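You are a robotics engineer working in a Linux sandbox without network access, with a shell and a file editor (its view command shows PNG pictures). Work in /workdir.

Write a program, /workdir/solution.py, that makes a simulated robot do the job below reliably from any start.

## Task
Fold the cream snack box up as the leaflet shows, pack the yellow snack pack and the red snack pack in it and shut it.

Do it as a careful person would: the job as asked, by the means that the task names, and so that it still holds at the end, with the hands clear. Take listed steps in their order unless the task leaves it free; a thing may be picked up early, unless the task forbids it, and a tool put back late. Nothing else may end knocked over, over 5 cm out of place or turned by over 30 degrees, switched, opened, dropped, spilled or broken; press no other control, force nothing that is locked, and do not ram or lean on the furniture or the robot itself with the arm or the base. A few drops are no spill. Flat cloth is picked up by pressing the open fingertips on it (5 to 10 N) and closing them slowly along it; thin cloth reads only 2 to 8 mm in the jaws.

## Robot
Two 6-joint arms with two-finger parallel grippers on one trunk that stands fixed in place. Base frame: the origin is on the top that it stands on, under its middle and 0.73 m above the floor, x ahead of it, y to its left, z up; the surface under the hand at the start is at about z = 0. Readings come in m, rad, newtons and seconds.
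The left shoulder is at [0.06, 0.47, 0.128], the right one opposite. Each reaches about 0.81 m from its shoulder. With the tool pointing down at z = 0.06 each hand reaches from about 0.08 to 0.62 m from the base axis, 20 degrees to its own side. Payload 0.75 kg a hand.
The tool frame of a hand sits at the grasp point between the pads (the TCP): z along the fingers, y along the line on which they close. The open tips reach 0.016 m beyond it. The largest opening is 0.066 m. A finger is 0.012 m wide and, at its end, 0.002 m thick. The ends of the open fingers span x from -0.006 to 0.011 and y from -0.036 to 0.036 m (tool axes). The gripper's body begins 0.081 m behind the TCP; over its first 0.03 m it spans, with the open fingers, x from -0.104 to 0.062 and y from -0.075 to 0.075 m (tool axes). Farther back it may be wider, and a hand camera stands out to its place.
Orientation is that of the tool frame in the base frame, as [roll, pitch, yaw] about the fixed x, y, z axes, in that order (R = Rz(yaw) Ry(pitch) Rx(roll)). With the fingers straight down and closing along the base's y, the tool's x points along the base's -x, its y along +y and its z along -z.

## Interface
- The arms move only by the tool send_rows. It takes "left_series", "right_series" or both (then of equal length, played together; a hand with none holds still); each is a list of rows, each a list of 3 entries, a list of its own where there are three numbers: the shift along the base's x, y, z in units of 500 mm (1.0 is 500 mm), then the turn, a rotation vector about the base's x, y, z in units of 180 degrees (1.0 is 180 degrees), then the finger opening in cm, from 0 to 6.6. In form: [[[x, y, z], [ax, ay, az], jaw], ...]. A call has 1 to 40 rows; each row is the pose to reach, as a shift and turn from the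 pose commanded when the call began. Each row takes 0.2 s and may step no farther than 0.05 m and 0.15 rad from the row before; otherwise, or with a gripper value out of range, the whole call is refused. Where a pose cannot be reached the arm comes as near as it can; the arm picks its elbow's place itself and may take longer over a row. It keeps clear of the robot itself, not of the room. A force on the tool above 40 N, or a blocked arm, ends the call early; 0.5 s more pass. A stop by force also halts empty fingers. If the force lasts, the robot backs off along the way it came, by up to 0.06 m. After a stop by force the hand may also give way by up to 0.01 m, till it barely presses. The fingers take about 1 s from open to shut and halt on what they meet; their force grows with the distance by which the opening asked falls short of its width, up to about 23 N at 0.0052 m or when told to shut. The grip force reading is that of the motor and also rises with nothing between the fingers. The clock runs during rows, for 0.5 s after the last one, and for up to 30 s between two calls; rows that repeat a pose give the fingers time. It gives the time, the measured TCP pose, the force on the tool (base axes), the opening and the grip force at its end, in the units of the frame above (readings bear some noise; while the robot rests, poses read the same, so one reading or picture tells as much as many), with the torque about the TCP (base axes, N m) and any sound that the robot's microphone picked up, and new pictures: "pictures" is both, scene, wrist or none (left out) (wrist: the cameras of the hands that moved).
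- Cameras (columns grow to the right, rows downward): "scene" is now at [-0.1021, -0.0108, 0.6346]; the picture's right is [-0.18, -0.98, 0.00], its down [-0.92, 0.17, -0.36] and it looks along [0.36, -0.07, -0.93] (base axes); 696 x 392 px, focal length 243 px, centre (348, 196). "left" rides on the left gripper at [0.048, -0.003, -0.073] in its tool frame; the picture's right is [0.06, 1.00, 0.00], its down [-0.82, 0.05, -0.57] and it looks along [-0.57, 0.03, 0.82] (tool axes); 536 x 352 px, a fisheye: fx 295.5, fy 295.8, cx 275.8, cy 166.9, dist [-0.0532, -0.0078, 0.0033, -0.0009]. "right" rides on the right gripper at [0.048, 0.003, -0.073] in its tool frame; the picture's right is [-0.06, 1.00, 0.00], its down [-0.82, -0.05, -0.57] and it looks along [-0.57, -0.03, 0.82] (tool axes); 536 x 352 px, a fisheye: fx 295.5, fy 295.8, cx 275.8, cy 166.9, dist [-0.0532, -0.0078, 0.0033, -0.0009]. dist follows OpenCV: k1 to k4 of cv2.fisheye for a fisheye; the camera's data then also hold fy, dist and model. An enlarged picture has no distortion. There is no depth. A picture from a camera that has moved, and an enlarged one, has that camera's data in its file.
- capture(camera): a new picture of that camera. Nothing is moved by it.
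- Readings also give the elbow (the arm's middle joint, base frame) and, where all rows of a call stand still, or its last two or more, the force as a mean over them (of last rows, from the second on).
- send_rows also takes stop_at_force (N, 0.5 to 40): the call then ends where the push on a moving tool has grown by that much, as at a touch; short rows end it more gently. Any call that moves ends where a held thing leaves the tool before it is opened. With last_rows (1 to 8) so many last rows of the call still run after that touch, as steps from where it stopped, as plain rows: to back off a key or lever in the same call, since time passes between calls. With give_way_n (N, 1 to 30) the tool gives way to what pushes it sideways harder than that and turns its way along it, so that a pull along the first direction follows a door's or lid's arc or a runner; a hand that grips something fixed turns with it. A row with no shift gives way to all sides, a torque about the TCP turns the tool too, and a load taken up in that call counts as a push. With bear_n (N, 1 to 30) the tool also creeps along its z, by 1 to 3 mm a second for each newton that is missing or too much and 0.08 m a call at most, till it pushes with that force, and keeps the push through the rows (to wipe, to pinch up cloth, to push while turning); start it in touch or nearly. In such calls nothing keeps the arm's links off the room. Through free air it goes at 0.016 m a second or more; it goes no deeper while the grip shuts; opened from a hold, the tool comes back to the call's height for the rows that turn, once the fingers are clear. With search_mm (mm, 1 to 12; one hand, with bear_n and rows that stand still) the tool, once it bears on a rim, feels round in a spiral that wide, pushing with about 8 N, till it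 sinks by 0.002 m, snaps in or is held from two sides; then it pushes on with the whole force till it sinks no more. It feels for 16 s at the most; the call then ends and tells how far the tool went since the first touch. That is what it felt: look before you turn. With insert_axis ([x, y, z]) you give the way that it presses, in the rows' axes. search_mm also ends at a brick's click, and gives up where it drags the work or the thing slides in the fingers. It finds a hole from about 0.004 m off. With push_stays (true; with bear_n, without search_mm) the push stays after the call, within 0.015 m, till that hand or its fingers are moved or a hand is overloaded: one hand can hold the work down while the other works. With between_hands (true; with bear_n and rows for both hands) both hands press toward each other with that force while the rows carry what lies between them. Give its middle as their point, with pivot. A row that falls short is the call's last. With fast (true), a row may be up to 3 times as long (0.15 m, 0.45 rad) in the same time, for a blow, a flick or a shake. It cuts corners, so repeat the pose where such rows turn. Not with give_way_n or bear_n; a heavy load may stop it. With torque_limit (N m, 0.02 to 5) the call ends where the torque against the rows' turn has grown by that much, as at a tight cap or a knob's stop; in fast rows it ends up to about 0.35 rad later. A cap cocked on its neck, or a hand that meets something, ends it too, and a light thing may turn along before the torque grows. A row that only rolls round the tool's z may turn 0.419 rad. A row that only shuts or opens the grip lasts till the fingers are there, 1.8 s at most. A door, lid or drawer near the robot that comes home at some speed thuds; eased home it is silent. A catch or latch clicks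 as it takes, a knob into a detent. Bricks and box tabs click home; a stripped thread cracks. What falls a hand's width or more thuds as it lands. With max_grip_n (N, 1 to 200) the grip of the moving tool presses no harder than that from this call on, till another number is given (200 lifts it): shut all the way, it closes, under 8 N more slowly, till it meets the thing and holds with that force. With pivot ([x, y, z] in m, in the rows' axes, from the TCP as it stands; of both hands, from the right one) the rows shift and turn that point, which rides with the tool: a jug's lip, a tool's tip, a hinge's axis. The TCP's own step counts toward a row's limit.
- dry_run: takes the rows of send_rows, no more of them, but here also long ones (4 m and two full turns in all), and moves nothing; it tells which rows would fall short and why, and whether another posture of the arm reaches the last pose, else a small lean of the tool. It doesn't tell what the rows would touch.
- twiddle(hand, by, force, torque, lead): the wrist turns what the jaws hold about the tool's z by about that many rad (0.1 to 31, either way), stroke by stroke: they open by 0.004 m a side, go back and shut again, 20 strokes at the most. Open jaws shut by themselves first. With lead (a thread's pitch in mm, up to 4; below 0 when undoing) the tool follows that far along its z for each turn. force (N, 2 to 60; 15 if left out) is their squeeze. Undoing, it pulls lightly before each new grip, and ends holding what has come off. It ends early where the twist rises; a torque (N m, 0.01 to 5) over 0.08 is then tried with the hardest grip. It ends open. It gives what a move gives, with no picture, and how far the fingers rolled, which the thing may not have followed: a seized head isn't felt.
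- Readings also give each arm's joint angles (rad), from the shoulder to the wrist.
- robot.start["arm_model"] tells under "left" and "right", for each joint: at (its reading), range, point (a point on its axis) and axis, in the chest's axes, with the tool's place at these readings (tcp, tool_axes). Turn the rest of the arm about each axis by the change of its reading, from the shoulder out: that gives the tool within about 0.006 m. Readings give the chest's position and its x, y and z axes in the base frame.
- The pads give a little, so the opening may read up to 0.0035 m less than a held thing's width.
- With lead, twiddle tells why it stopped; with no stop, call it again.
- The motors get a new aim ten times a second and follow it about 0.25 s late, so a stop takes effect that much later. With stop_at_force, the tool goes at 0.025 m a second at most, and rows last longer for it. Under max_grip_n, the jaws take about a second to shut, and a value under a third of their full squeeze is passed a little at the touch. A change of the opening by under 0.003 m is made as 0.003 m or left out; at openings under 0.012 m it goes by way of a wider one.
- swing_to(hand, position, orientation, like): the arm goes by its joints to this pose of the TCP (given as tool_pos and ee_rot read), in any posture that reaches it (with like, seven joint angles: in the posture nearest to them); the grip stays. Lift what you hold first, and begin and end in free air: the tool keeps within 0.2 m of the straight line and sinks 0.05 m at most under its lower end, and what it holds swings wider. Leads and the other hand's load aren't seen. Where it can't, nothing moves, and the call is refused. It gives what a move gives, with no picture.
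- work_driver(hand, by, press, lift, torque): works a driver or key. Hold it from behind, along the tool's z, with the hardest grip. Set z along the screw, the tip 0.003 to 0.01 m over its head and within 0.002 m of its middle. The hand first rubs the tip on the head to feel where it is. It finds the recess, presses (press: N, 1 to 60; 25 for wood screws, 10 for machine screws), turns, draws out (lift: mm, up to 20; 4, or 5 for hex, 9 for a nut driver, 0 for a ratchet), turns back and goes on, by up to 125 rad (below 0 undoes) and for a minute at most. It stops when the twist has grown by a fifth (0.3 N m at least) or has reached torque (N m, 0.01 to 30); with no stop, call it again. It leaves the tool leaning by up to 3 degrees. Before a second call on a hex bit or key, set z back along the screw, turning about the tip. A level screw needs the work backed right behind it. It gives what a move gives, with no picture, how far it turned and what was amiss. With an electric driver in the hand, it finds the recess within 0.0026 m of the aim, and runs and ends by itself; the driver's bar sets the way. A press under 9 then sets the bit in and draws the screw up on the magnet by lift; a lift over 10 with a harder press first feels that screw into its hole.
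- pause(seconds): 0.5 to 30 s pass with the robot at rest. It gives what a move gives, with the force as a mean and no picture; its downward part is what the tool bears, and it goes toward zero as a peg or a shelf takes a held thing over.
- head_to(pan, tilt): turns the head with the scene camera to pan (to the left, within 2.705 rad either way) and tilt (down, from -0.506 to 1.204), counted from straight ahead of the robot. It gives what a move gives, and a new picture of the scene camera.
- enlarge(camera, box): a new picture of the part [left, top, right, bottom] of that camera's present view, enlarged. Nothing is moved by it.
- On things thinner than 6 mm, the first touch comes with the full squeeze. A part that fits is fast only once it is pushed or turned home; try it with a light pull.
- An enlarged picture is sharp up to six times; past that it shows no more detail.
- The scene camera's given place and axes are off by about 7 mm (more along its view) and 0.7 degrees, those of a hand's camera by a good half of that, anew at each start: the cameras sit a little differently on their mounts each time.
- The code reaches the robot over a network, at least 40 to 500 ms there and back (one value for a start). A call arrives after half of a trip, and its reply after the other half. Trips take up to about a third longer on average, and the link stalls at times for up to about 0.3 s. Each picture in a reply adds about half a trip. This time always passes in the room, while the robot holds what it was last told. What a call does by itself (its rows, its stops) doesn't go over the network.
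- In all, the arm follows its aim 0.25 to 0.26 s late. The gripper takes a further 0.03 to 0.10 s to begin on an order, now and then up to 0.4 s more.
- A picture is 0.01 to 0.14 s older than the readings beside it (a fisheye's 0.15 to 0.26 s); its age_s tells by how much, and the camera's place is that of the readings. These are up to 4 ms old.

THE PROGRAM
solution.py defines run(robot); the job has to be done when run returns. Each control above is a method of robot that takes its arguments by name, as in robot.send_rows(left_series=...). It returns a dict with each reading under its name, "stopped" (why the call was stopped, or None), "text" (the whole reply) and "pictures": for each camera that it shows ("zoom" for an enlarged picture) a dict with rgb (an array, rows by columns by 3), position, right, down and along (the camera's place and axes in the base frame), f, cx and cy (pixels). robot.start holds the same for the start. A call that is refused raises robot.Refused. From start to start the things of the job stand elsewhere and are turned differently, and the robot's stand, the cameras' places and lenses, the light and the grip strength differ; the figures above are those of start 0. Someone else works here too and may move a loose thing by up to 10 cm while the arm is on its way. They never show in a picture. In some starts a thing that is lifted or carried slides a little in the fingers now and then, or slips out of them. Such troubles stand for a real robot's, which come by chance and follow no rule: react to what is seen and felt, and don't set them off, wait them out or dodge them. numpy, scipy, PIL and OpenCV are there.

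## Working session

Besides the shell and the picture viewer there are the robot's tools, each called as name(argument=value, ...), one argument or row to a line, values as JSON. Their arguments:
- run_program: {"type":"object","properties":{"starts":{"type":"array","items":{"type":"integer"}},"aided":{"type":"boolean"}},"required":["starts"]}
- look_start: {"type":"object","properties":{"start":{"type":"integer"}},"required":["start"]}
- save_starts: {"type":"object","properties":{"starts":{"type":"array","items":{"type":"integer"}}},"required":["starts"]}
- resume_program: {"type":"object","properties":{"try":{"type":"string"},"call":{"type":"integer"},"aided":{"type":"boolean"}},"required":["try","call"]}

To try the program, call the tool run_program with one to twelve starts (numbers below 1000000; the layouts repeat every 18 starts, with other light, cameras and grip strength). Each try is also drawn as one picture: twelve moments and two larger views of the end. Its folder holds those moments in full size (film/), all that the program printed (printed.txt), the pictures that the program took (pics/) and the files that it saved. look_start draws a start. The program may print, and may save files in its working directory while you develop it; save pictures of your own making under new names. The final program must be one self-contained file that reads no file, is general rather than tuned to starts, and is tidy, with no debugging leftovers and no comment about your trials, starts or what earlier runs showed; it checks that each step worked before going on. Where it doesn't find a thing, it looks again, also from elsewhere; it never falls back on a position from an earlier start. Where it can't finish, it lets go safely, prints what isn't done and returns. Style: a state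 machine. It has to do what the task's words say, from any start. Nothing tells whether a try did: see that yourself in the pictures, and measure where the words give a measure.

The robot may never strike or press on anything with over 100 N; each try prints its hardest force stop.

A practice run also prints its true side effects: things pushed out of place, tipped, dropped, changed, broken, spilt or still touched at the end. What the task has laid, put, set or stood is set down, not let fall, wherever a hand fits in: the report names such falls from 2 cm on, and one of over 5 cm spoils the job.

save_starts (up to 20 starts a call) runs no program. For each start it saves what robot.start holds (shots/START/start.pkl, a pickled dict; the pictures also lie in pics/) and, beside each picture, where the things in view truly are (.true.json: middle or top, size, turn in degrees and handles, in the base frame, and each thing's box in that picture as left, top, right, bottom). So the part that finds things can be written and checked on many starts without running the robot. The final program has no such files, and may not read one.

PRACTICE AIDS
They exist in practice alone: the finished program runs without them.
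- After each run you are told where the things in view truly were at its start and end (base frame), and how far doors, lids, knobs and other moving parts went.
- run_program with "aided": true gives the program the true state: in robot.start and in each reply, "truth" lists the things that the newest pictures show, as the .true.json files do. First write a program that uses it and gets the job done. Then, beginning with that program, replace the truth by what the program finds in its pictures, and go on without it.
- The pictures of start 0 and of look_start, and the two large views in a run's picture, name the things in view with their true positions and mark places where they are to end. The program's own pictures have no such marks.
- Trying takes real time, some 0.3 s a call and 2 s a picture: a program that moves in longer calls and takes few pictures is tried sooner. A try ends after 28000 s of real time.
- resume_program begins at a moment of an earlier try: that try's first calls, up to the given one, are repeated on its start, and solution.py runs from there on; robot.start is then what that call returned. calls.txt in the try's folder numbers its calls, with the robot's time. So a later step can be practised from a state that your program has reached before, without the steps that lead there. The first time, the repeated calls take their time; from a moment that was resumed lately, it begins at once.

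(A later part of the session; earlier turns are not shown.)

```bash
cd /workdir; wc -l src/*.py dev/hook.py dev/plan.py; cat src/a_geom.py src/b_rig.py
```

```text
   275 src/a_geom.py
   169 src/b_rig.py
   200 src/c_plan.py
   257 src/d_see.py
   322 src/e_eyes.py
   182 src/f_hands.py
   204 src/g_fold.py
    93 src/h_lid.py
   162 src/i_shut.py
   122 src/j_shift.py
   224 src/k_job.py
   117 dev/hook.py
    49 dev/plan.py
  2376 total
"""Fold the cream snack box, pack the two snack packs in it and shut it.

One hand holds the box down while the other bends each crease past its place, so that it
springs back to it. The head camera tells where the box is and how far each panel stands.
Lengths are in metres and angles in degrees, but for joints and poses (radians).
"""
import collections
import copy
import functools
import itertools
import re

import cv2
import numpy as np
from scipy.optimize import least_squares
from scipy.spatial.transform import Rotation

MM = 0.001
X, Y, Z = np.eye(3)


class Retry(Exception):
    """A step went otherwise than planned: let go, look again and start it anew."""


class GiveUp(Exception):
    """The job cannot be finished."""


# ---------------------------------------------------------------- geometry

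def unit(v):
    v = np.asarray(v, float)
    return v / np.linalg.norm(v, axis=-1, keepdims=True)


def turn(axis, degrees):
    return Rotation.from_rotvec(unit(axis) * np.radians(degrees)).as_matrix()


def about(i, angle):
    """Rotation matrices about base axis i for an array of angles (rad)."""
    angle = np.asarray(angle, float)
    R = np.zeros(angle.shape + (3, 3))
    j, k = (i + 1) % 3, (i + 2) % 3
    R[..., i, i] = 1
    R[..., j, j] = R[..., k, k] = np.cos(angle)
    R[..., k, j] = np.sin(angle)
    R[..., j, k] = -np.sin(angle)
    return R


def frame(z, y):
    z = unit(z)
    y = unit(y - z * (y @ z))
    return np.column_stack([np.cross(y, z), y, z])


def rotvec(R):
    return Rotation.from_matrix(R).as_rotvec()


def matrix(v):
    return Rotation.from_rotvec(v).as_matrix()


def apply(R, v):
    return np.einsum('...ij,...j->...i', R, v)


def wrap(angle):
    return (angle + np.pi) % (2 * np.pi) - np.pi


# ---------------------------------------------------------------- the box
# Card coordinates (mm) of the flat blank: x across, y towards the lid, z = 0 on the table.
# Each panel: parent, a point of its crease, its outward direction, its outline.

def half(points):
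    return points + [(-x, y) for x, y in points[::-1]]


PANELS = {
    'floor': (None, (0, 0), (0, 1), half([(94, -86.6), (94, 86.6)])),
    'front wall': ('floor', (0, -86.6), (0, -1), half([(94, -86.6), (95.4, -91.6), (95.4, -137.6)])),
    'wall top': ('front wall', (0, -137.6), (0, -1), half([(91.1, -137.6), (91.1, -144.4)])),
    'inner wall': ('wall top', (0, -144.4), (0, -1), half(
        [(91.1, -144.4), (88.2, -191.8), (70.5, -191.8), (68.5, -194.8), (35.5, -194.8), (33.5, -191.8)])),
    'back wall': ('floor', (0, 86.6), (0, 1), half([(94, 86.6), (94, 137.6)])),
    'lid': ('back wall', (0, 137.6), (0, 1), half([(89.5, 137.6), (89.5, 300.8)])),
    'lid flap': ('lid', (0, 300.8), (0, 1), half([(84.5, 300.8), (73, 343.3)])),
}
SIDES = {'left': -1, 'right': 1}
for _name, _s in SIDES.items():
    PANELS[f'{_name} side'] = ('floor', (94 * _s, 0), (_s, 0),
                               [(94 * _s, -83.3), (145 * _s, -83.3), (145 * _s, 83.3), (94 * _s, 83.3)])
    for _end, _e in (('front', -1), ('back', 1)):
        PANELS[f'{_name} {_end} ear'] = (f'{_name} side', (120 * _s, 83.3 * _e), (0, _e), [
            (x * _s, y * _e) for x, y in ((97, 83.3), (97, 141.7), (133, 141.7), (143, 122), (143, 83.3))])
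    PANELS[f'{_name} lid wing'] = ('lid', (89.5 * _s, 219), (_s, 0), [(x * _s, y) for x, y in (
        (89.5, 144), (98, 145.5), (106, 150.5), (115, 159.5), (124, 173), (132.4, 191), (132.4, 278), (89.5, 294))])
SLOTS = [[(x * _s, y) for x, y in ((33.5, -81.5), (33.5, -76.8), (70.1, -76.8), (70.1, -81.5))] for _s in SIDES.values()]
CREASES = list(PANELS)[1:]
FRONT = ['front wall', 'wall top', 'inner wall']
LID = ['back wall', 'lid', 'lid flap']
CARD = 3 * MM
LATCHED = dict(zip(FRONT, (89.5, 80., 99.3))) | {f'{side} {part}': 90. for side in SIDES for part in ('side', 'front ear')}
CLOSED = {'back wall': 88.5, 'lid flap': 88.} | {f'{side} {part}': 89. for side in SIDES for part in ('lid wing', 'back ear')}
RIM_SPACING = 6


def family(name):
    return [name] + [n for child in PANELS if PANELS[child][0] == name for n in family(child)]


class Panel:
    """A panel in space. Its axes: along the crease, away from it, and out of its inner face."""

    def __init__(self, name, R, t):
        _, point, outward, outline = PANELS[name]
        point, outward = np.r_[point, 1.5] * MM, np.r_[outward, 0.]
        axes = np.column_stack([np.cross(outward, Z), outward, Z])
        self.origin, self.axes = R @ point + t, R @ axes
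        self.along, self.out, self.inner = self.axes.T
        self.outline = (np.array(outline) * MM - point[:2]) @ axes[:2, :2]
        self.low, self.high = self.outline.min(0), self.outline.max(0)

    def at(self, along, out, inner=0.):
        return self.origin + self.axes @ [along, out, inner]


class Box:
    """The box's place on the table and the angle of each crease; arrays stand for many boxes at once."""

    def __init__(self, x, y, yaw, angles=None):
        self.centre, self.yaw, self.R = np.stack([x, y, 0 * x], -1), yaw, about(2, yaw)
        self.angles = {name: 0. for name in CREASES} | (angles or {})
        self._moves = {'floor': (self.R, self.centre)}

    @staticmethod
    def of(state):
        return Box(*state.T[:3], dict(zip(CREASES, state.T[3:])))

    def state(self):
        return np.r_[self.centre[:2], self.yaw, [self.angles[name] for name in CREASES]]

    def bent(self, angles):
        return Box(*self.centre[:2], self.yaw, self.angles | angles)

    def placed(self, x, y, yaw):
        return Box(x, y, yaw, self.angles)

    def tipped(self, angle):
        """The box with its tray tipped up about the back crease while the back wall stays as it lies."""
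        box = self.bent({'back wall': self.angles['back wall'] + angle})
        (R, t), (Q, s) = self.move('back wall'), box.move('back wall')
        box._moves = {'floor': (R @ Q.T @ self.R, t + R @ Q.T @ (self.centre - s))}
        return box

    def toward(self, goal, t):
        """The box a part of the way to the goal's place."""
        return self.placed(*(self.centre + (goal.centre - self.centre) * t)[:2], self.yaw + wrap(goal.yaw - self.yaw) * t)

    def at(self, x, y, z=0.):
        """The point with these coordinates (mm) over the floor."""
        return self.centre + self.R @ [x, y, z] * MM

    def bend(self, names):
        return sum(self.angles[name] for name in names)

    def move(self, name):
        """Rotation and shift that take the panel from the flat blank to its place."""
        if name not in self._moves:
            parent, point, outward, _ = PANELS[name]
            R, t = self.move(parent)
            point = np.r_[point, 1.5] * MM
            Q = about(0, np.radians(self.angles[name]) * outward[1]) if outward[1] \
                else about(1, -np.radians(self.angles[name]) * outward[0])
            self._moves[name] = R @ Q, t + apply(R, point - Q @ point)
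        return self._moves[name]

    def moves(self):
        rotations, shifts = zip(*map(self.move, PANELS))
        return np.stack(rotations, -3), np.stack(shifts, -2)

    def __getitem__(self, name):
        return Panel(name, *self.move(name))

    def solids(self, names=PANELS):
        panels = [self[name] for name in names]
        return [(p.at(*(p.low + p.high) / 2), p.axes, np.r_[p.high - p.low, CARD] / 2) for p in panels]

    def corners(self, names=PANELS):
        panels = [self[name] for name in names]
        return np.vstack([p.origin + p.outline @ p.axes[:, :2].T for p in panels])

    def rim(self):
        """Points along all edges of the card, the ways out of the card there, and its inner normals."""
        R, t = self.moves()
        R, t = R[..., RIM_PANEL, :, :], t[..., RIM_PANEL, :]
        return apply(R, RIM_AT) + t, apply(R, RIM_OUT), R[..., 2]


def latched(box):
    """Whether the inner wall's tabs are in their slots, which holds the front and the sides fast."""
    return box.angles['front wall'] > 82 and box.bend(FRONT) > 262


def closed(box):
    """Whether the lid is so far down that the wings and the flap are inside."""
    return box.bend(LID[:2]) > 165


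def held_angles(box):
    """The angles that the box's own build keeps as they are."""
    return (LATCHED if latched(box) else {}) | (CLOSED if closed(box) else {})


def rim_points():
    """Rows of panel index, whether on its crease, point and outward direction, round each panel and the floor's slots."""
    for i, (name, (parent, point, outward, outline)) in enumerate(PANELS.items()):
        children = [(at, out) for above, at, out, _ in PANELS.values() if above == name]
        for corners in np.array([outline] if parent else SLOTS, float):
            sense = np.sign(cv2.contourArea(np.float32(corners), True)) * (1 if parent else -1)
            for a, b in zip(corners, np.roll(corners, -1, 0)):
                middle, out = (a + b) / 2, unit([b[1] - a[1], a[0] - b[0], 0]) * sense
                if all(abs((middle - at) @ way) > .1 for at, way in children):
                    crease = abs((middle - point) @ outward) < .1
                    n = int(np.linalg.norm(b - a) / RIM_SPACING + .3) // (1 + crease)
                    yield from ((i, crease, np.r_[a + (b - a) * (k + .5) / n, 1.5] * MM, out) for k in range(n))


RIM_PANEL, RIM_CREASE, RIM_AT, RIM_OUT = map(np.array, zip(*rim_points()))


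# ---------------------------------------------------------------- arm kinematics
# The pose of a hand is that of the point between its fingertips.

SHOULDER = {'left': np.array([.06, .47, .128]), 'right': np.array([.06, -.47, .128])}
UPPER_ARM, FOREARM, HAND, TIP = np.array([.05955, 0, .3]), .3, .216, .016
JOINT_STIFFNESS = np.array([110, 265, 227, 75, 120, 30.])


def links(side, q):
    """Elbow, wrist, fingertip point and tool axes for joint angles q (..., 6)."""
    R = about(2, q[..., 0]) @ about(1, q[..., 1])
    elbow = SHOULDER[side] + R @ UPPER_ARM
    R = R @ about(1, q[..., 2])
    wrist = elbow + R[..., 2] * FOREARM
    R = R @ about(2, q[..., 3]) @ about(1, q[..., 4]) @ about(2, q[..., 5])
    return elbow, wrist, wrist + R[..., 2] * HAND, R


def solve(side, p, R):
    """Joint angles, elbow up, for these poses; out of reach, the arm comes out straight."""
    w = p - R[..., 2] * HAND - SHOULDER[side]
    length, bend = np.linalg.norm(UPPER_ARM), np.arctan2(UPPER_ARM[0], UPPER_ARM[2])
    e = np.arccos(np.clip(((w * w).sum(-1) - length ** 2 - FOREARM ** 2) / (2 * length * FOREARM), -1, 1))
    waist = np.arctan2(w[..., 1], w[..., 0])
    shoulder = (np.arctan2(np.hypot(w[..., 0], w[..., 1]), w[..., 2]) - bend
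                - np.arctan2(FOREARM * np.sin(e), length + FOREARM * np.cos(e)))
    c, s, pitch = np.cos(waist)[..., None], np.sin(waist)[..., None], (shoulder + e + bend)[..., None]
    ahead, side = c * R[..., 0, :] + s * R[..., 1, :], c * R[..., 1, :] - s * R[..., 0, :]
    under, along = np.cos(pitch) * ahead - np.sin(pitch) * R[..., 2, :], np.sin(pitch) * ahead + np.cos(pitch) * R[..., 2, :]
    return np.stack([waist, shoulder, e + bend, np.arctan2(side[..., 2], under[..., 2]),
                     np.arccos(np.clip(along[..., 2], -1, 1)), np.arctan2(along[..., 1], -along[..., 0])], -1)


def spring(side, q, force):
    """By how much the joints give when the fingertips push with this force."""
    elbow, wrist, tip, R = links(side, q)
    pitch, roll = about(2, q[..., 0])[..., 1], unit(wrist - elbow)
    joints = ((Z, SHOULDER[side]), (pitch, SHOULDER[side]), (pitch, elbow), (roll, wrist),
              (apply(R, about(2, -q[..., 5])[..., 1]), wrist), (R[..., 2], wrist))
    return np.stack([(axis * np.cross(tip - at, force)).sum(-1) for axis, at in joints], -1) / JOINT_STIFFNESS


# ---------------------------------------------------------------- moving the arms

OPEN = .066


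class Way:
    """A pose of a hand, its opening, and the force that it is to push with there."""

    def __init__(self, p=None, R=None, width=None, force=None):
        self.p, self.R, self.width, self.force = p, R, width, force


class Arm:
    """One arm, driven in true coordinates: offsets, sag, friction and spring are fed forward."""

    def __init__(self, rig, side):
        self.rig, self.side = rig, side
        self.offset, self.shift, self.mount = np.zeros(6), np.zeros(3), np.zeros(6)
        self.width, self.tried = self.opening(), []
        self.forget()

    def reading(self):
        r = self.rig.reply
        R = Rotation.from_euler('xyz', r[self.side + '_ee_rot']).as_matrix()
        return np.array(r[self.side + '_tool_pos']), R

    def joints(self):
        p, R = self.reading()
        return solve(self.side, p + R[:, 2] * TIP, R)

    def pose_at(self, q):
        *_, p, R = links(self.side, q + self.offset)
        return p + self.shift, R

    def joints_for(self, p, R):
        return solve(self.side, p - self.shift, R) - self.offset

    def pose(self):
        return self.pose_at(self.joints())

    def opening(self):
        return self.rig.reply[self.side + '_grip_width']

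    def felt(self):
        return np.array(self.rig.reply[self.side + '_ft_force'])

    def droop(self, q):
        """By how much the joints sag under the arm's weight, and by how much friction holds them back."""
        elbow, wrist, tip, _ = links(self.side, q)
        elbow, wrist, tip = (np.array([elbow, wrist, tip]) - SHOULDER[self.side]) @ [np.cos(q[0]), np.sin(q[0]), 0]
        return np.radians([[0, 2.55 * wrist, .25 + 1.15 * (tip - elbow), 0, 1.2 * (tip - wrist), 0],
                           [.2, max(.2, 1.55 * wrist - .05), .46, .19, .17, .32]])

    def aim(self, q):
        *_, p, R = links(self.side, q)
        return p - R[:, 2] * TIP, R

    def halted(self):
        """After a stop the robot aims at the pose that it then measured; the arm has sagged since."""
        q = self.joints()
        sag, friction = self.droop(q)
        self.sent, self.unsure = self.aim(q - np.sign(sag) * np.maximum(np.abs(sag) - friction, 0)), True

    def forget(self):
        self.halted()
        self.p, self.R = self.pose()
        self.force, self.bias, self.heading = np.zeros(3), np.zeros(6), np.zeros(6)

    def command(self, q, force):
        sag, friction = self.droop(q)
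        return self.aim(q - sag + friction * self.heading + spring(self.side, q, force) + self.bias)

    def rows(self, ways, step):
        rows, last = [], self.joints_for(self.p, self.R)
        for way in ways:
            p, R, width, force = (old if new is None else new for old, new in zip(
                (self.p, self.R, self.width, self.force), (way.p, way.R, way.width, way.force)))
            rotation = rotvec(R @ self.R.T)
            n = 1 if step is None else int(max(np.linalg.norm(p - self.p) / step, np.linalg.norm(rotation) / .1,
                                               np.linalg.norm(force - self.force) / 8) - 1e-6) + 1
            for t in np.arange(1, n + 1) / n:
                q = self.joints_for(self.p + (p - self.p) * t, matrix(rotation * t) @ self.R)
                self.heading = np.clip(self.heading + (q - last) / np.radians(.15), -1, 1)
                rows.append((*self.command(q, self.force + (force - self.force) * t),
                             self.width + (width - self.width) * t if width else 0.))
                last = q
            self.p, self.R, self.width, self.force = p, R, width, force
        return rows

    def move(self, ways, **options):
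        return self.rig.move({self: ways}, **options)

    def go(self, p=None, R=None, width=None, force=None, **options):
        return self.move([Way(p, R, width, force)], **options)

    def settle(self, tolerance=1.5 * MM, tries=3):
        """Take out what the joints still lack of the commanded pose."""
        for _ in range(tries):
            if np.linalg.norm(self.pose()[0] - self.p) < tolerance:
                break
            error = self.joints_for(self.p, self.R) - self.joints()
            off = np.abs(error) > np.radians(.08)
            self.bias = np.clip(self.bias + .7 * error * off, -.05, .05)
            self.heading = np.where(off, np.sign(error), self.heading)
            self.go()


class Rig:
    """The robot: both arms and the latest readings."""

    def __init__(self, robot):
        self.robot, self.reply, self.clicks = robot, robot.start, 0
        self.left, self.right = self.arms = Arm(self, 'left'), Arm(self, 'right')

    def other(self, arm):
        return self.right if arm is self.left else self.left

    def call(self, name, **arguments):
        try:
            reply = getattr(self.robot, name)(**arguments)
        except self.robot.Refused as refusal:
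            raise Retry(f'the robot refused: {refusal}') from refusal
        if 'left_tool_pos' in reply:
            self.reply = reply
        self.clicks += 'click' in reply['text']
        return reply

    def move(self, ways, step=.02, carrying=False, **options):
        """Play ways of one arm or both; with step None, row for row as they are given.

        Card that leaves the fingers stops the robot too; that counts only while `carrying`.
        """
        planned = {arm: arm.rows(path, step) for arm, path in ways.items()}
        goals = [{arm: path[min(i, len(path) - 1)] for arm, path in planned.items()}
                 for i in range(max(map(len, planned.values())))]
        for _ in range(len(goals) + 20):
            rows = self.short_steps(goals)
            batch, goals = rows[:20], rows[20:]
            reply = self.call('send_rows', **options, **{arm.side + '_series': [
                [((p - arm.sent[0]) / .5).tolist(), (rotvec(R @ arm.sent[1].T) / np.pi).tolist(),
                 float(np.clip(width * 100, 0, 6.6))] for p, R, width in (row[arm] for row in batch)] for arm in ways})
            stop = reply['stopped'] or ('a pose was out of reach' if 'out of reach' in reply['text'] else '')
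            for arm in ways:
                arm.sent = batch[-1][arm][:2]
                if stop:
                    arm.halted()
            if 'left the tool' in stop and not carrying:
                row = re.search(r'row (\d+)', stop)
                goals = batch[min(int(row[1]) if row else 0, len(batch) - 1):] + goals
            elif stop:
                break
            elif not goals:
                return reply
        for arm in ways:
            arm.forget()
        raise Retry(stop)

    @staticmethod
    def short_steps(goals):
        rows, last = [], {arm: arm.sent for arm in goals[0]}
        for goal in goals:
            change = {arm: (p - last[arm][0], rotvec(R @ last[arm][1].T)) for arm, (p, R, _) in goal.items()}
            n = int(max(max(np.linalg.norm(s) / .048, np.linalg.norm(r) / .145) for s, r in change.values())) + 1
            rows += [{arm: (last[arm][0] + shift * t, matrix(rotation * t) @ last[arm][1], goal[arm][2])
                      for arm, (shift, rotation) in change.items()} for t in np.arange(1, n + 1) / n]
            last = goal
        return rows
```

```bash
cd /workdir; cat src/c_plan.py src/f_hands.py
```

```text
# ---------------------------------------------------------------- keeping clear
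# Arms are rows of spheres; everything else is a solid: (centre, axes, half sizes).

FINGER = np.array([(5, 15, 9), (9, 32, 14), (14, 52, 19), (16, 75, 22)]) * MM
BODY = np.array([(0, y, -104, 22) for y in (-56, -28, 0, 28, 56)] + [
    (46, 0, -92, 22), (35, 0, -122, 20), (-82, 0, -138, 30), (-45, 0, -130, 25),
    (0, 0, -135, 36), (0, 0, -172, 36), (0, 0, -210, 38)]) * MM
FOREARM_AT, UPPER_AT = np.linspace(.13, 1, 7)[:, None], np.array([[.5], [.75]])
RADII = np.r_[np.repeat(FINGER[:, 2], 2), BODY[:, 3], [.035] * len(FOREARM_AT), [.05] * len(UPPER_AT)]
ENDS, FINGERS, WHOLE_HAND = 6, 2 * len(FINGER), 2 * len(FINGER) + len(BODY)
HOVER = .07

POSTS = [(0, 0, .053, .06)] + [(x, y, .102, .025) for x, y, _ in SHOULDER.values()]  # x, y, radius, top
GUARDED = POSTS[:1] + [(x, y, .112, .125) for x, y, _ in SHOULDER.values()]  # what the robot itself keeps its arms out of
ROBOT = [(Z * .1, np.eye(3), np.array([.03, .03, .1])), (np.array([-.075, 0, .28]), turn(Y, -22.5), np.array([.02, .02, .2]))] + [
    (np.array([x + ahead, y, z]), np.eye(3), np.array(size)) for x, y, _ in SHOULDER.values()
    for ahead, z, size in ((0, .06, (.062, .062, .1)), (-.14, .02, (.07, .055, .06)))]


def hand_spheres(p, R, width):
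    local = np.vstack([[(0, s * (width / 2 + y), -d) for y, d, _ in FINGER for s in (1, -1)], BODY[:, :3]])
    return p[..., None, :] + local @ np.swapaxes(R, -1, -2)


def spheres(side, q, width):
    elbow, wrist, tip, R = links(side, q)
    elbow, wrist = elbow[..., None, :], wrist[..., None, :]
    return np.concatenate([hand_spheres(tip, R, width), wrist + (elbow - wrist) * FOREARM_AT,
                           SHOULDER[side] + (elbow - SHOULDER[side]) * UPPER_AT], -2)


def outside(*excess):
    """The distance from a body, given by how much its size is exceeded along each axis; below zero inside."""
    return np.sqrt(sum(np.maximum(d, 0) ** 2 for d in excess)) + np.minimum(np.maximum.reduce(excess), 0)


def distance(points, solids):
    """From each point to the nearest solid."""
    flat, nearest = points.reshape(-1, 3).T, np.full(points.shape[:-1], 1.).ravel()
    for centre, axes, size in solids:
        nearest = np.minimum(nearest, outside(*np.abs(axes.T @ flat - (centre @ axes)[:, None]) - size[:, None]))
    return nearest.reshape(points.shape[:-1])


def from_robot(points, posts=POSTS):
    x, y, z = np.moveaxis(points, -1, 0)
    return np.minimum.reduce([distance(points, ROBOT)] + [outside(np.hypot(x - a, y - b) - radius, z - top) for a, b, radius, top in posts])


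def room(points, solids, skip=0):
    """The least gap between the spheres of an arm, but for the first few, and the solids."""
    return (distance(points[..., skip:, :], solids) - RADII[skip:points.shape[-2]]).min(-1)


def headroom(points):
    """The least gap between an arm and the table, but for the ends of the fingers."""
    return (points[..., ENDS:, 2] - RADII[ENDS:points.shape[-2]]).min(-1) + 3 * MM


def own_room(points):
    """The least gap between an arm and the robot's own body."""
    return (from_robot(points[..., :-len(UPPER_AT), :], GUARDED) - RADII[:-len(UPPER_AT)]).min(-1)


def between(a, b):
    """The least gap between two arms or hands."""
    squares = (a * a).sum(-1)[..., None] + (b * b).sum(-1)[..., None, :] - 2 * a @ np.swapaxes(b, -1, -2)
    radii = RADII[:a.shape[-2]].astype(a.dtype)
    return (np.sqrt(np.abs(squares)) - (radii[:, None] + radii)).min((-1, -2))


def strain(q):
    """How awkward a posture is: 0 at ease, 1 and more near a limit or with the arm straight."""
    q = np.moveaxis(q, -1, 0)
    return np.maximum.reduce([0 * q[0], (q[1] - .95) / .2, (.85 - q[2]) / .4, (.35 - q[2]) / .02, (q[2] - 2.5) / .4, (np.abs(q[3]) - 1.3) / .9,
                              (.6 - q[4]) / .35, (q[4] - 1.9) / .22, (np.abs(q[5]) - 2.2) / .65])


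def crowding(gap, ample=.025):
    """The cost of a gap: nothing where it is ample, 1 at a fifth of that, and steeply more below."""
    return (np.maximum(ample - gap, 0) / (.8 * ample)) ** 3


# ---------------------------------------------------------------- who does what, and where

def leaning():
    """Orientations of a hand that is used as a plain poker, and their costs."""
    ways = np.array([(tilt, azimuth, roll) for tilt in (0, 18, 34, 48) for azimuth in (range(0, 360, 30) if tilt else [0])
                     for roll in range(0, 360, 60)])
    return np.array([turn(turn(Z, azimuth) @ X, tilt) @ turn(Z, roll) @ frame(-Z, Y) for tilt, azimuth, roll in ways]), .15 * (ways[:, 0] / 45) ** 2


POKERS = leaning()


def astride(outward, leans=(0,), best=0, tilts=(-44, -32, -18, 0, 18, 32, 44), weight=.2):
    """Orientations with the jaws across a crease, tilted along it and leaning outward from it, and their costs."""
    ways, crease = np.array(list(itertools.product((1, -1), tilts, leans))), np.cross(outward, Z)
    tools = [turn(crease, -lean) @ turn(outward, tilt) @ frame(-Z, outward * flip) for flip, tilt, lean in ways]
    return np.array(tools), weight * (ways[:, 1] / 45) ** 2 + .01 * np.abs(ways[:, 2] - best)


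Key = collections.namedtuple('Key', 'p box turn force', defaults=[np.eye(3), np.zeros(3)])
Part = collections.namedtuple('Part', 'arm label R q')
GIVE = np.array([1.4, 1.4, .4]) * MM  # roughly how far a hand gives for each newton


class Role:
    """The ways in which a hand could do its part of a step, and what they cost wherever the box stands.

    A stroke is (label, keys, orientations, their costs). A key is a point that the hand passes, the box as it
    then is, by what the hand has turned and how it pushes. The fingers may touch the `touched` panels and `handled` things.
    A helper `meets` the leading hand at pairs of keys; if none are given, it stays at its first key.
    """

    def __init__(self, strokes, width, touched, handled=(), meets=None):
        self.width, self.touched, self.handled, self.meets, self.gaps = width, touched, handled, meets, {}
        self.labels, self.boxes = [stroke[0] for stroke in strokes], [key.box for key in strokes[0][1]]
        self.stroke = np.concatenate([np.full(len(stroke[2]), i) for i, stroke in enumerate(strokes)])
        self.plain = np.concatenate([stroke[2] for stroke in strokes])
        paths = [keys + [Key(keys[0].p + HOVER * Z, None, keys[0].turn)] for _, keys, _, _ in strokes]
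        self.points, turns, self.forces = (np.array([[getattr(key, field) for key in path] for path in paths]).swapaxes(0, 1)[:, self.stroke]
                                           for field in ('p', 'turn', 'force'))
        self.tools = turns @ self.plain
        self.hands = np.float32(hand_spheres(self.points, self.tools, width))
        self.solids = [(box.solids([name for name in PANELS if name not in touched]), box.solids(touched)) for box in self.boxes]
        gap = np.min([np.minimum(room(hand, rest) + 3 * MM, room(hand, handles, FINGERS))
                      for hand, (rest, handles) in zip(self.hands, self.solids)], 0)
        self.cost = np.concatenate([stroke[3] for stroke in strokes]) + crowding(gap, .015) + crowding(headroom(self.hands).min(0), .018)
        self.cost -= self.cost.min()
        self.ways = np.flatnonzero(self.cost < 3)

    def postures(self, arm, ways, R, t):
        """The joint angles at the keys, and the cost so far, were the box turned and shifted like this."""
        q = solve(arm.side, self.points[:, ways] @ R.T + t - arm.shift, R @ self.tools[:, ways])
        again = sum(.6 * np.exp(-((q[0] - tried) ** 2).sum(-1) / .1) for tried in arm.tried)
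        return q, self.cost[ways] + 2 * strain(q).max(0) ** 3 + again

    def price(self, arm, ways, R, t, world):
        """The whole cost of each of these ways, and the arm's spheres as they are commanded at the keys."""
        q, cost = self.postures(arm, ways, R, t)
        at = spheres(arm.side, q, self.width) + arm.shift
        aimed = spheres(arm.side, q - arm.offset + spring(arm.side, q, self.forces[:, ways] @ R.T), self.width)
        gaps = [room((points - t) @ R, rest + handles, WHOLE_HAND) for points, (rest, handles) in zip(at, self.solids)]
        return cost + crowding(np.min([*gaps, *room(at, world.but(*self.handled)), *own_room(aimed)], 0)), aimed

    def aims(self, key, ways):
        return self.hands[key, ways] + np.float32(self.forces[key, ways] * GIVE)[..., None, :]

    def part(self, arm, way, R, t):
        return Part(arm, self.labels[self.stroke[way]], self.plain[way], self.postures(arm, [way], R, t)[0][0, 0])

    def meetings(self, lead):
        return self.meets or [(key, 0) for key in range(len(lead.points))]

    def clash(self, lead, way):
        """What each of this helper's ways costs beside one way of the leading hand."""
        if way not in self.gaps:
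            self.gaps[way] = np.min([between(self.aims(k, self.ways), lead.aims(i, way)) for i, k in self.meetings(lead)], 0)
        return crowding(self.gaps[way], .035)


def cast(world, roles, R=np.eye(3), t=np.zeros(3), bound=np.inf, jointly=lambda lead, helper: 0.):
    """Give the leading role to one arm and the helpers' to the other; returns the cost and their parts."""
    (lead, *helpers), best = roles, (bound, None)
    for arm in world.rig.arms:
        other = world.rig.other(arm)
        ways = cheapest(lead, lead.ways, lead.postures(arm, lead.ways, R, t)[1], 120, best[0])
        if not len(ways):
            continue
        costs, at = lead.price(arm, ways, R, t, world)
        rough = [helper.postures(other, helper.ways, R, t)[1] for helper in helpers if costs.min() < best[0]]
        for i in cheapest(lead, ways, costs, 18, best[0], True):
            cost, parts = costs[i], [lead.part(arm, ways[i], R, t)]
            for helper, estimate in zip(helpers, rough):
                if cost >= best[0]:
                    break
                extra = np.array([jointly(parts[0].label, label) for label in helper.labels])[helper.stroke]
                picks = cheapest(helper, helper.ways, estimate + helper.clash(lead, ways[i]) + extra[helper.ways], 45, best[0] - cost)
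                if not len(picks):
                    cost = np.inf
                    break
                more, there = helper.price(other, picks, R, t, world)
                more += extra[picks] + crowding(np.min([between(there[k], at[j, i]) for j, k in helper.meetings(lead)], 0), .035)
                cost, parts = cost + more.min(), parts + [helper.part(other, picks[np.argmin(more)], R, t)]
            if cost < best[0]:
                best = cost, parts
    return best


def cheapest(role, ways, costs, count, bound, indices=False):
    """About so many of these ways, cheapest first, with a fair share for each stroke."""
    order = np.argsort(costs)
    order = order[costs[order] < bound]
    strokes = role.stroke[ways[order]]
    rank = (np.cumsum(strokes[:, None] == np.arange(len(role.labels)), 0))[np.arange(len(order)), strokes]
    order = order[np.sort(np.argsort(rank, kind='stable')[:count])]
    return order if indices else ways[order]


# ---------------------------------------------------------------- what the hands do

PARKED = np.array([0, -.1, 1.4, 0, 1.8, 0])
JOINT_STEP = np.array([.1, .09, .1, .14, .14, .14])
HOLD_FORCE = 20


def finger(R, width=0., side=None):
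    """The four corners of a fingertip from the hand's point, and the edges that rise from them.

    Shut, both fingers count as one; of open ones, that on the given side.
    """
    faces = ((-2 * MM, -.445), (2 * MM, .445))
    if width:
        faces = np.sign(R[:, 1] @ side) * np.array([(width / 2 - .75 * MM, .0875), (width / 2 + 1.25 * MM, .445)])
    corners = np.array([(x * 6 * MM, y, 0) for x in (1, -1) for y, _ in faces])
    edges = np.array([(x * .36, slope, -1) for x in (1, -1) for _, slope in faces])
    return corners @ R.T, edges @ R.T


def behind_edge(panel, along, tip, outward, depth, short=0.):
    """Where the hand is when its finger, `depth` past the free edge, bears on the panel from outside."""
    corners, edges = tip
    slope = -(edges @ outward) / edges[:, 2]
    i = np.argmax(slope - .02 * corners[:, 2] / MM)
    flank = unit(Z - outward * slope[i])
    down = flank if flank @ panel.inner > 0 else panel.out
    return panel.at(along, panel.high[1] - short, -CARD / 2) - down * depth - corners[i]


def behind_face(panel, along, out, tip):
    """Where the hand is when its fingertip is over this point of the outer face and bears on it."""
    p = panel.at(along, out) - tip[0].mean(0)
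    return p + panel.inner * short_of(panel, p, tip)


def short_of(panel, p, tip):
    """How far a finger of the hand at p is from the panel's outer face."""
    corners, edges = tip
    local = ((p + corners + edges * np.arange(0, 70, 2)[:, None, None] * MM).reshape(-1, 3) - panel.origin) @ panel.axes
    over = np.all((local[:, :2] > panel.low) & (local[:, :2] < panel.high), 1)
    return -local[over if over.any() else slice(4), 2].max() - CARD / 2


def sole(tip):
    """How far the lowest corner of a fingertip lies under the hand's point."""
    return -tip[0][:, 2].min()


def arm_spheres(arm, readings, width):
    return spheres(arm.side, readings + arm.offset, width) + arm.shift


def spread_over(items, count):
    return [items[i] for i in np.linspace(0, len(items) - 1, count).astype(int)]


class Hands:
    """Moves that the steps are made of."""

    def __init__(self, world):
        self.world, self.rig = world, world.rig

    def route(self, arm, goal, width, beside):
        """The joint angles along the clearest of a few routes through free air, past the other arm's spheres."""
        start, solids = arm.joints_for(arm.p, arm.R), self.world.but() + (self.world.box.solids() if self.world.box else [])

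        def raised(q, by):
            return q - np.array([0, 1, -.3, 0, -.3, 0]) * by

        def cost(path):
            at = arm_spheres(arm, path, max(width, arm.width))
            gaps = [own_room(at), room(at, solids), headroom(at), *(between(at, other) for other in beside)]
            return (crowding(np.min(gaps, 0), .05) + .015).sum()

        routes = [[start, raised(start, a), raised(goal, b), goal] for a, b in itertools.product((0, .25, .5), repeat=2)]
        routes += [[start, raised(start, a), np.r_[waist, PARKED[1:]], raised(goal, b), goal]
                   for a, b, waist in itertools.product((0, .25), (0, .25), (start[0], goal[0]))]
        return min((np.vstack([np.linspace(a, b, int(np.ceil(np.abs((b - a) / JOINT_STEP).max())) + 1)[1:] for a, b in zip(route, route[1:])]
                              + [goal]) for route in routes), key=cost)

    def travel(self, goals):
        """Take arms to their joint angles and openings; together, unless they would come too near each other."""
        ends = {arm: [arm_spheres(arm, *end) for end in ((arm.joints(), arm.width), goals.get(arm)) if end] for arm in self.rig.arms}
        paths = {arm: self.route(arm, *goal, ends[self.rig.other(arm)]) for arm, goal in goals.items()}
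        turns = [[arm] for arm in paths]
        if len(paths) == 2:
            times = np.arange(max(map(len, paths.values())))
            gaps = between(*(arm_spheres(arm, path[np.minimum(times, len(path) - 1)], OPEN) for arm, path in paths.items()))
            turns = [list(paths)] if gaps.min() > min(.05, gaps[0], gaps[-1]) - 4 * MM else turns
        for arms in turns:
            for arm in arms:
                arm.bias = np.zeros(6)
            self.rig.move({arm: [Way(*arm.pose_at(q), goals[arm][1], np.zeros(3)) for q in paths[arm]] for arm in arms}, step=None)

    def hover(self, ways, height=HOVER):
        """Bring each hand over its way."""
        self.travel({arm: (arm.joints_for(way.p + Z * height, way.R), way.width or 0.) for arm, way in ways.items()})

    def park(self):
        """Put the arms out of the head camera's way; after a stop, tell the robot anew where they are to be."""
        self.travel({arm: (PARKED, arm.width) for arm in self.rig.arms if np.abs(arm.joints_for(arm.p, arm.R) - PARKED).max() > 1e-4})
        for arm in self.rig.arms:
            if arm.unsure:
                p, R = arm.sent
                self.rig.call('swing_to', hand=arm.side, position=p.tolist(), orientation=Rotation.from_matrix(R).as_euler('xyz').tolist())
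                arm.unsure = False

    def press(self, arm, p, force, tip=None):
        """Set a fingertip down with the hand over the surface point p; tell how much too high it reads."""
        p = p + Z * sole(tip or finger(arm.R))
        arm.move([Way(p + Z * 8 * MM), Way(p + Z * 3 * MM), Way(p, force=-Z * force)])
        for _ in range(4):
            if arm.felt()[2] > .6 * force:
                return arm.pose()[0][2] - p[2]
            arm.go(arm.p - Z * 2.5 * MM)
        raise Retry('the fingertips met nothing')

    def lift_off(self, *arms):
        ways = {}
        for arm in arms:
            p, height, arm.bias = arm.pose()[0], HOVER, np.zeros(6)
            while height > .01 and strain(arm.joints_for(p + Z * height, arm.R)) > .9:
                height -= .01
            ways[arm] = [Way(p + Z * 3 * MM, force=np.zeros(3)), Way(p + Z * height)]
        if ways:
            self.rig.move(ways)

    def leave(self, *arms):
        self.lift_off(*arms)
        self.park()

    def withdraw(self):
        """Let go of whatever the hands are at, draw them back and park them."""
        low = [arm for arm in self.rig.arms if arm.pose()[0][2] < .22]
        for arm in low:
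            arm.go(arm.pose()[0], force=np.zeros(3))
        for arm in low:
            arm.go(width=min(OPEN, arm.opening() + .016) if arm.opening() > MM else 0., max_grip_n=200)
            arm.go(arm.p + Z * 4 * MM)
            arm.go(arm.p + unit(Z - arm.R[:, 2]) * .03)
        self.leave(*low)


class Step(Hands):
    """A piece of work on the box as it now stands: its `roles`, the angles `expected` after it, and how to `play` it."""

    roles, expected = (), {}

    def __init__(self, world):
        super().__init__(world)
        self.box = world.box

    @staticmethod
    def jointly(lead, helper):
        return 0.

    def cast(self, R=np.eye(3), t=np.zeros(3), bound=np.inf):
        """The cost of the step and the hands' parts in it, were the box turned and shifted like this."""
        return cast(self.world, self.roles, R, t, bound, self.jointly)

    def through(self, names, keys, step=5):
        """The box at short steps while the named creases go from their present angles through the keys."""
        keys = np.array([[self.box.angles[name] for name in names], *keys], float)
        rows = [np.linspace(a, b, int(np.abs(b - a).sum() / step) + 2)[1:] for a, b in zip(keys, keys[1:])]
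        return [self.box.bent(dict(zip(names, row))) for row in np.vstack([keys[:1], *rows])]

    def held(self, lead, xs, ys, best=(0, 0), weight=.1, push=np.zeros(3), panel='floor'):
        """The leading role, and that of a hand which holds a flat panel down at one of these spots, and pushes along it."""
        tools, costs = POKERS
        strokes = [((x, y), [Key(self.box.at(x, y, 3), box, force=push - Z * HOLD_FORCE) for box in lead.boxes], tools,
                    costs + weight * np.hypot(x - best[0], y - best[1]) / 50) for x in xs for y in ys]
        return lead, Role(strokes, 0., [panel])

    def take_up(self, hold, pusher, start):
        """Bring both hands over their places and hold the box down."""
        spot = self.box.at(*hold.label, 3)
        self.hover({hold.arm: Way(spot, hold.R), pusher: start})
        self.world.confirm()
        self.press(hold.arm, spot, HOLD_FORCE)
```

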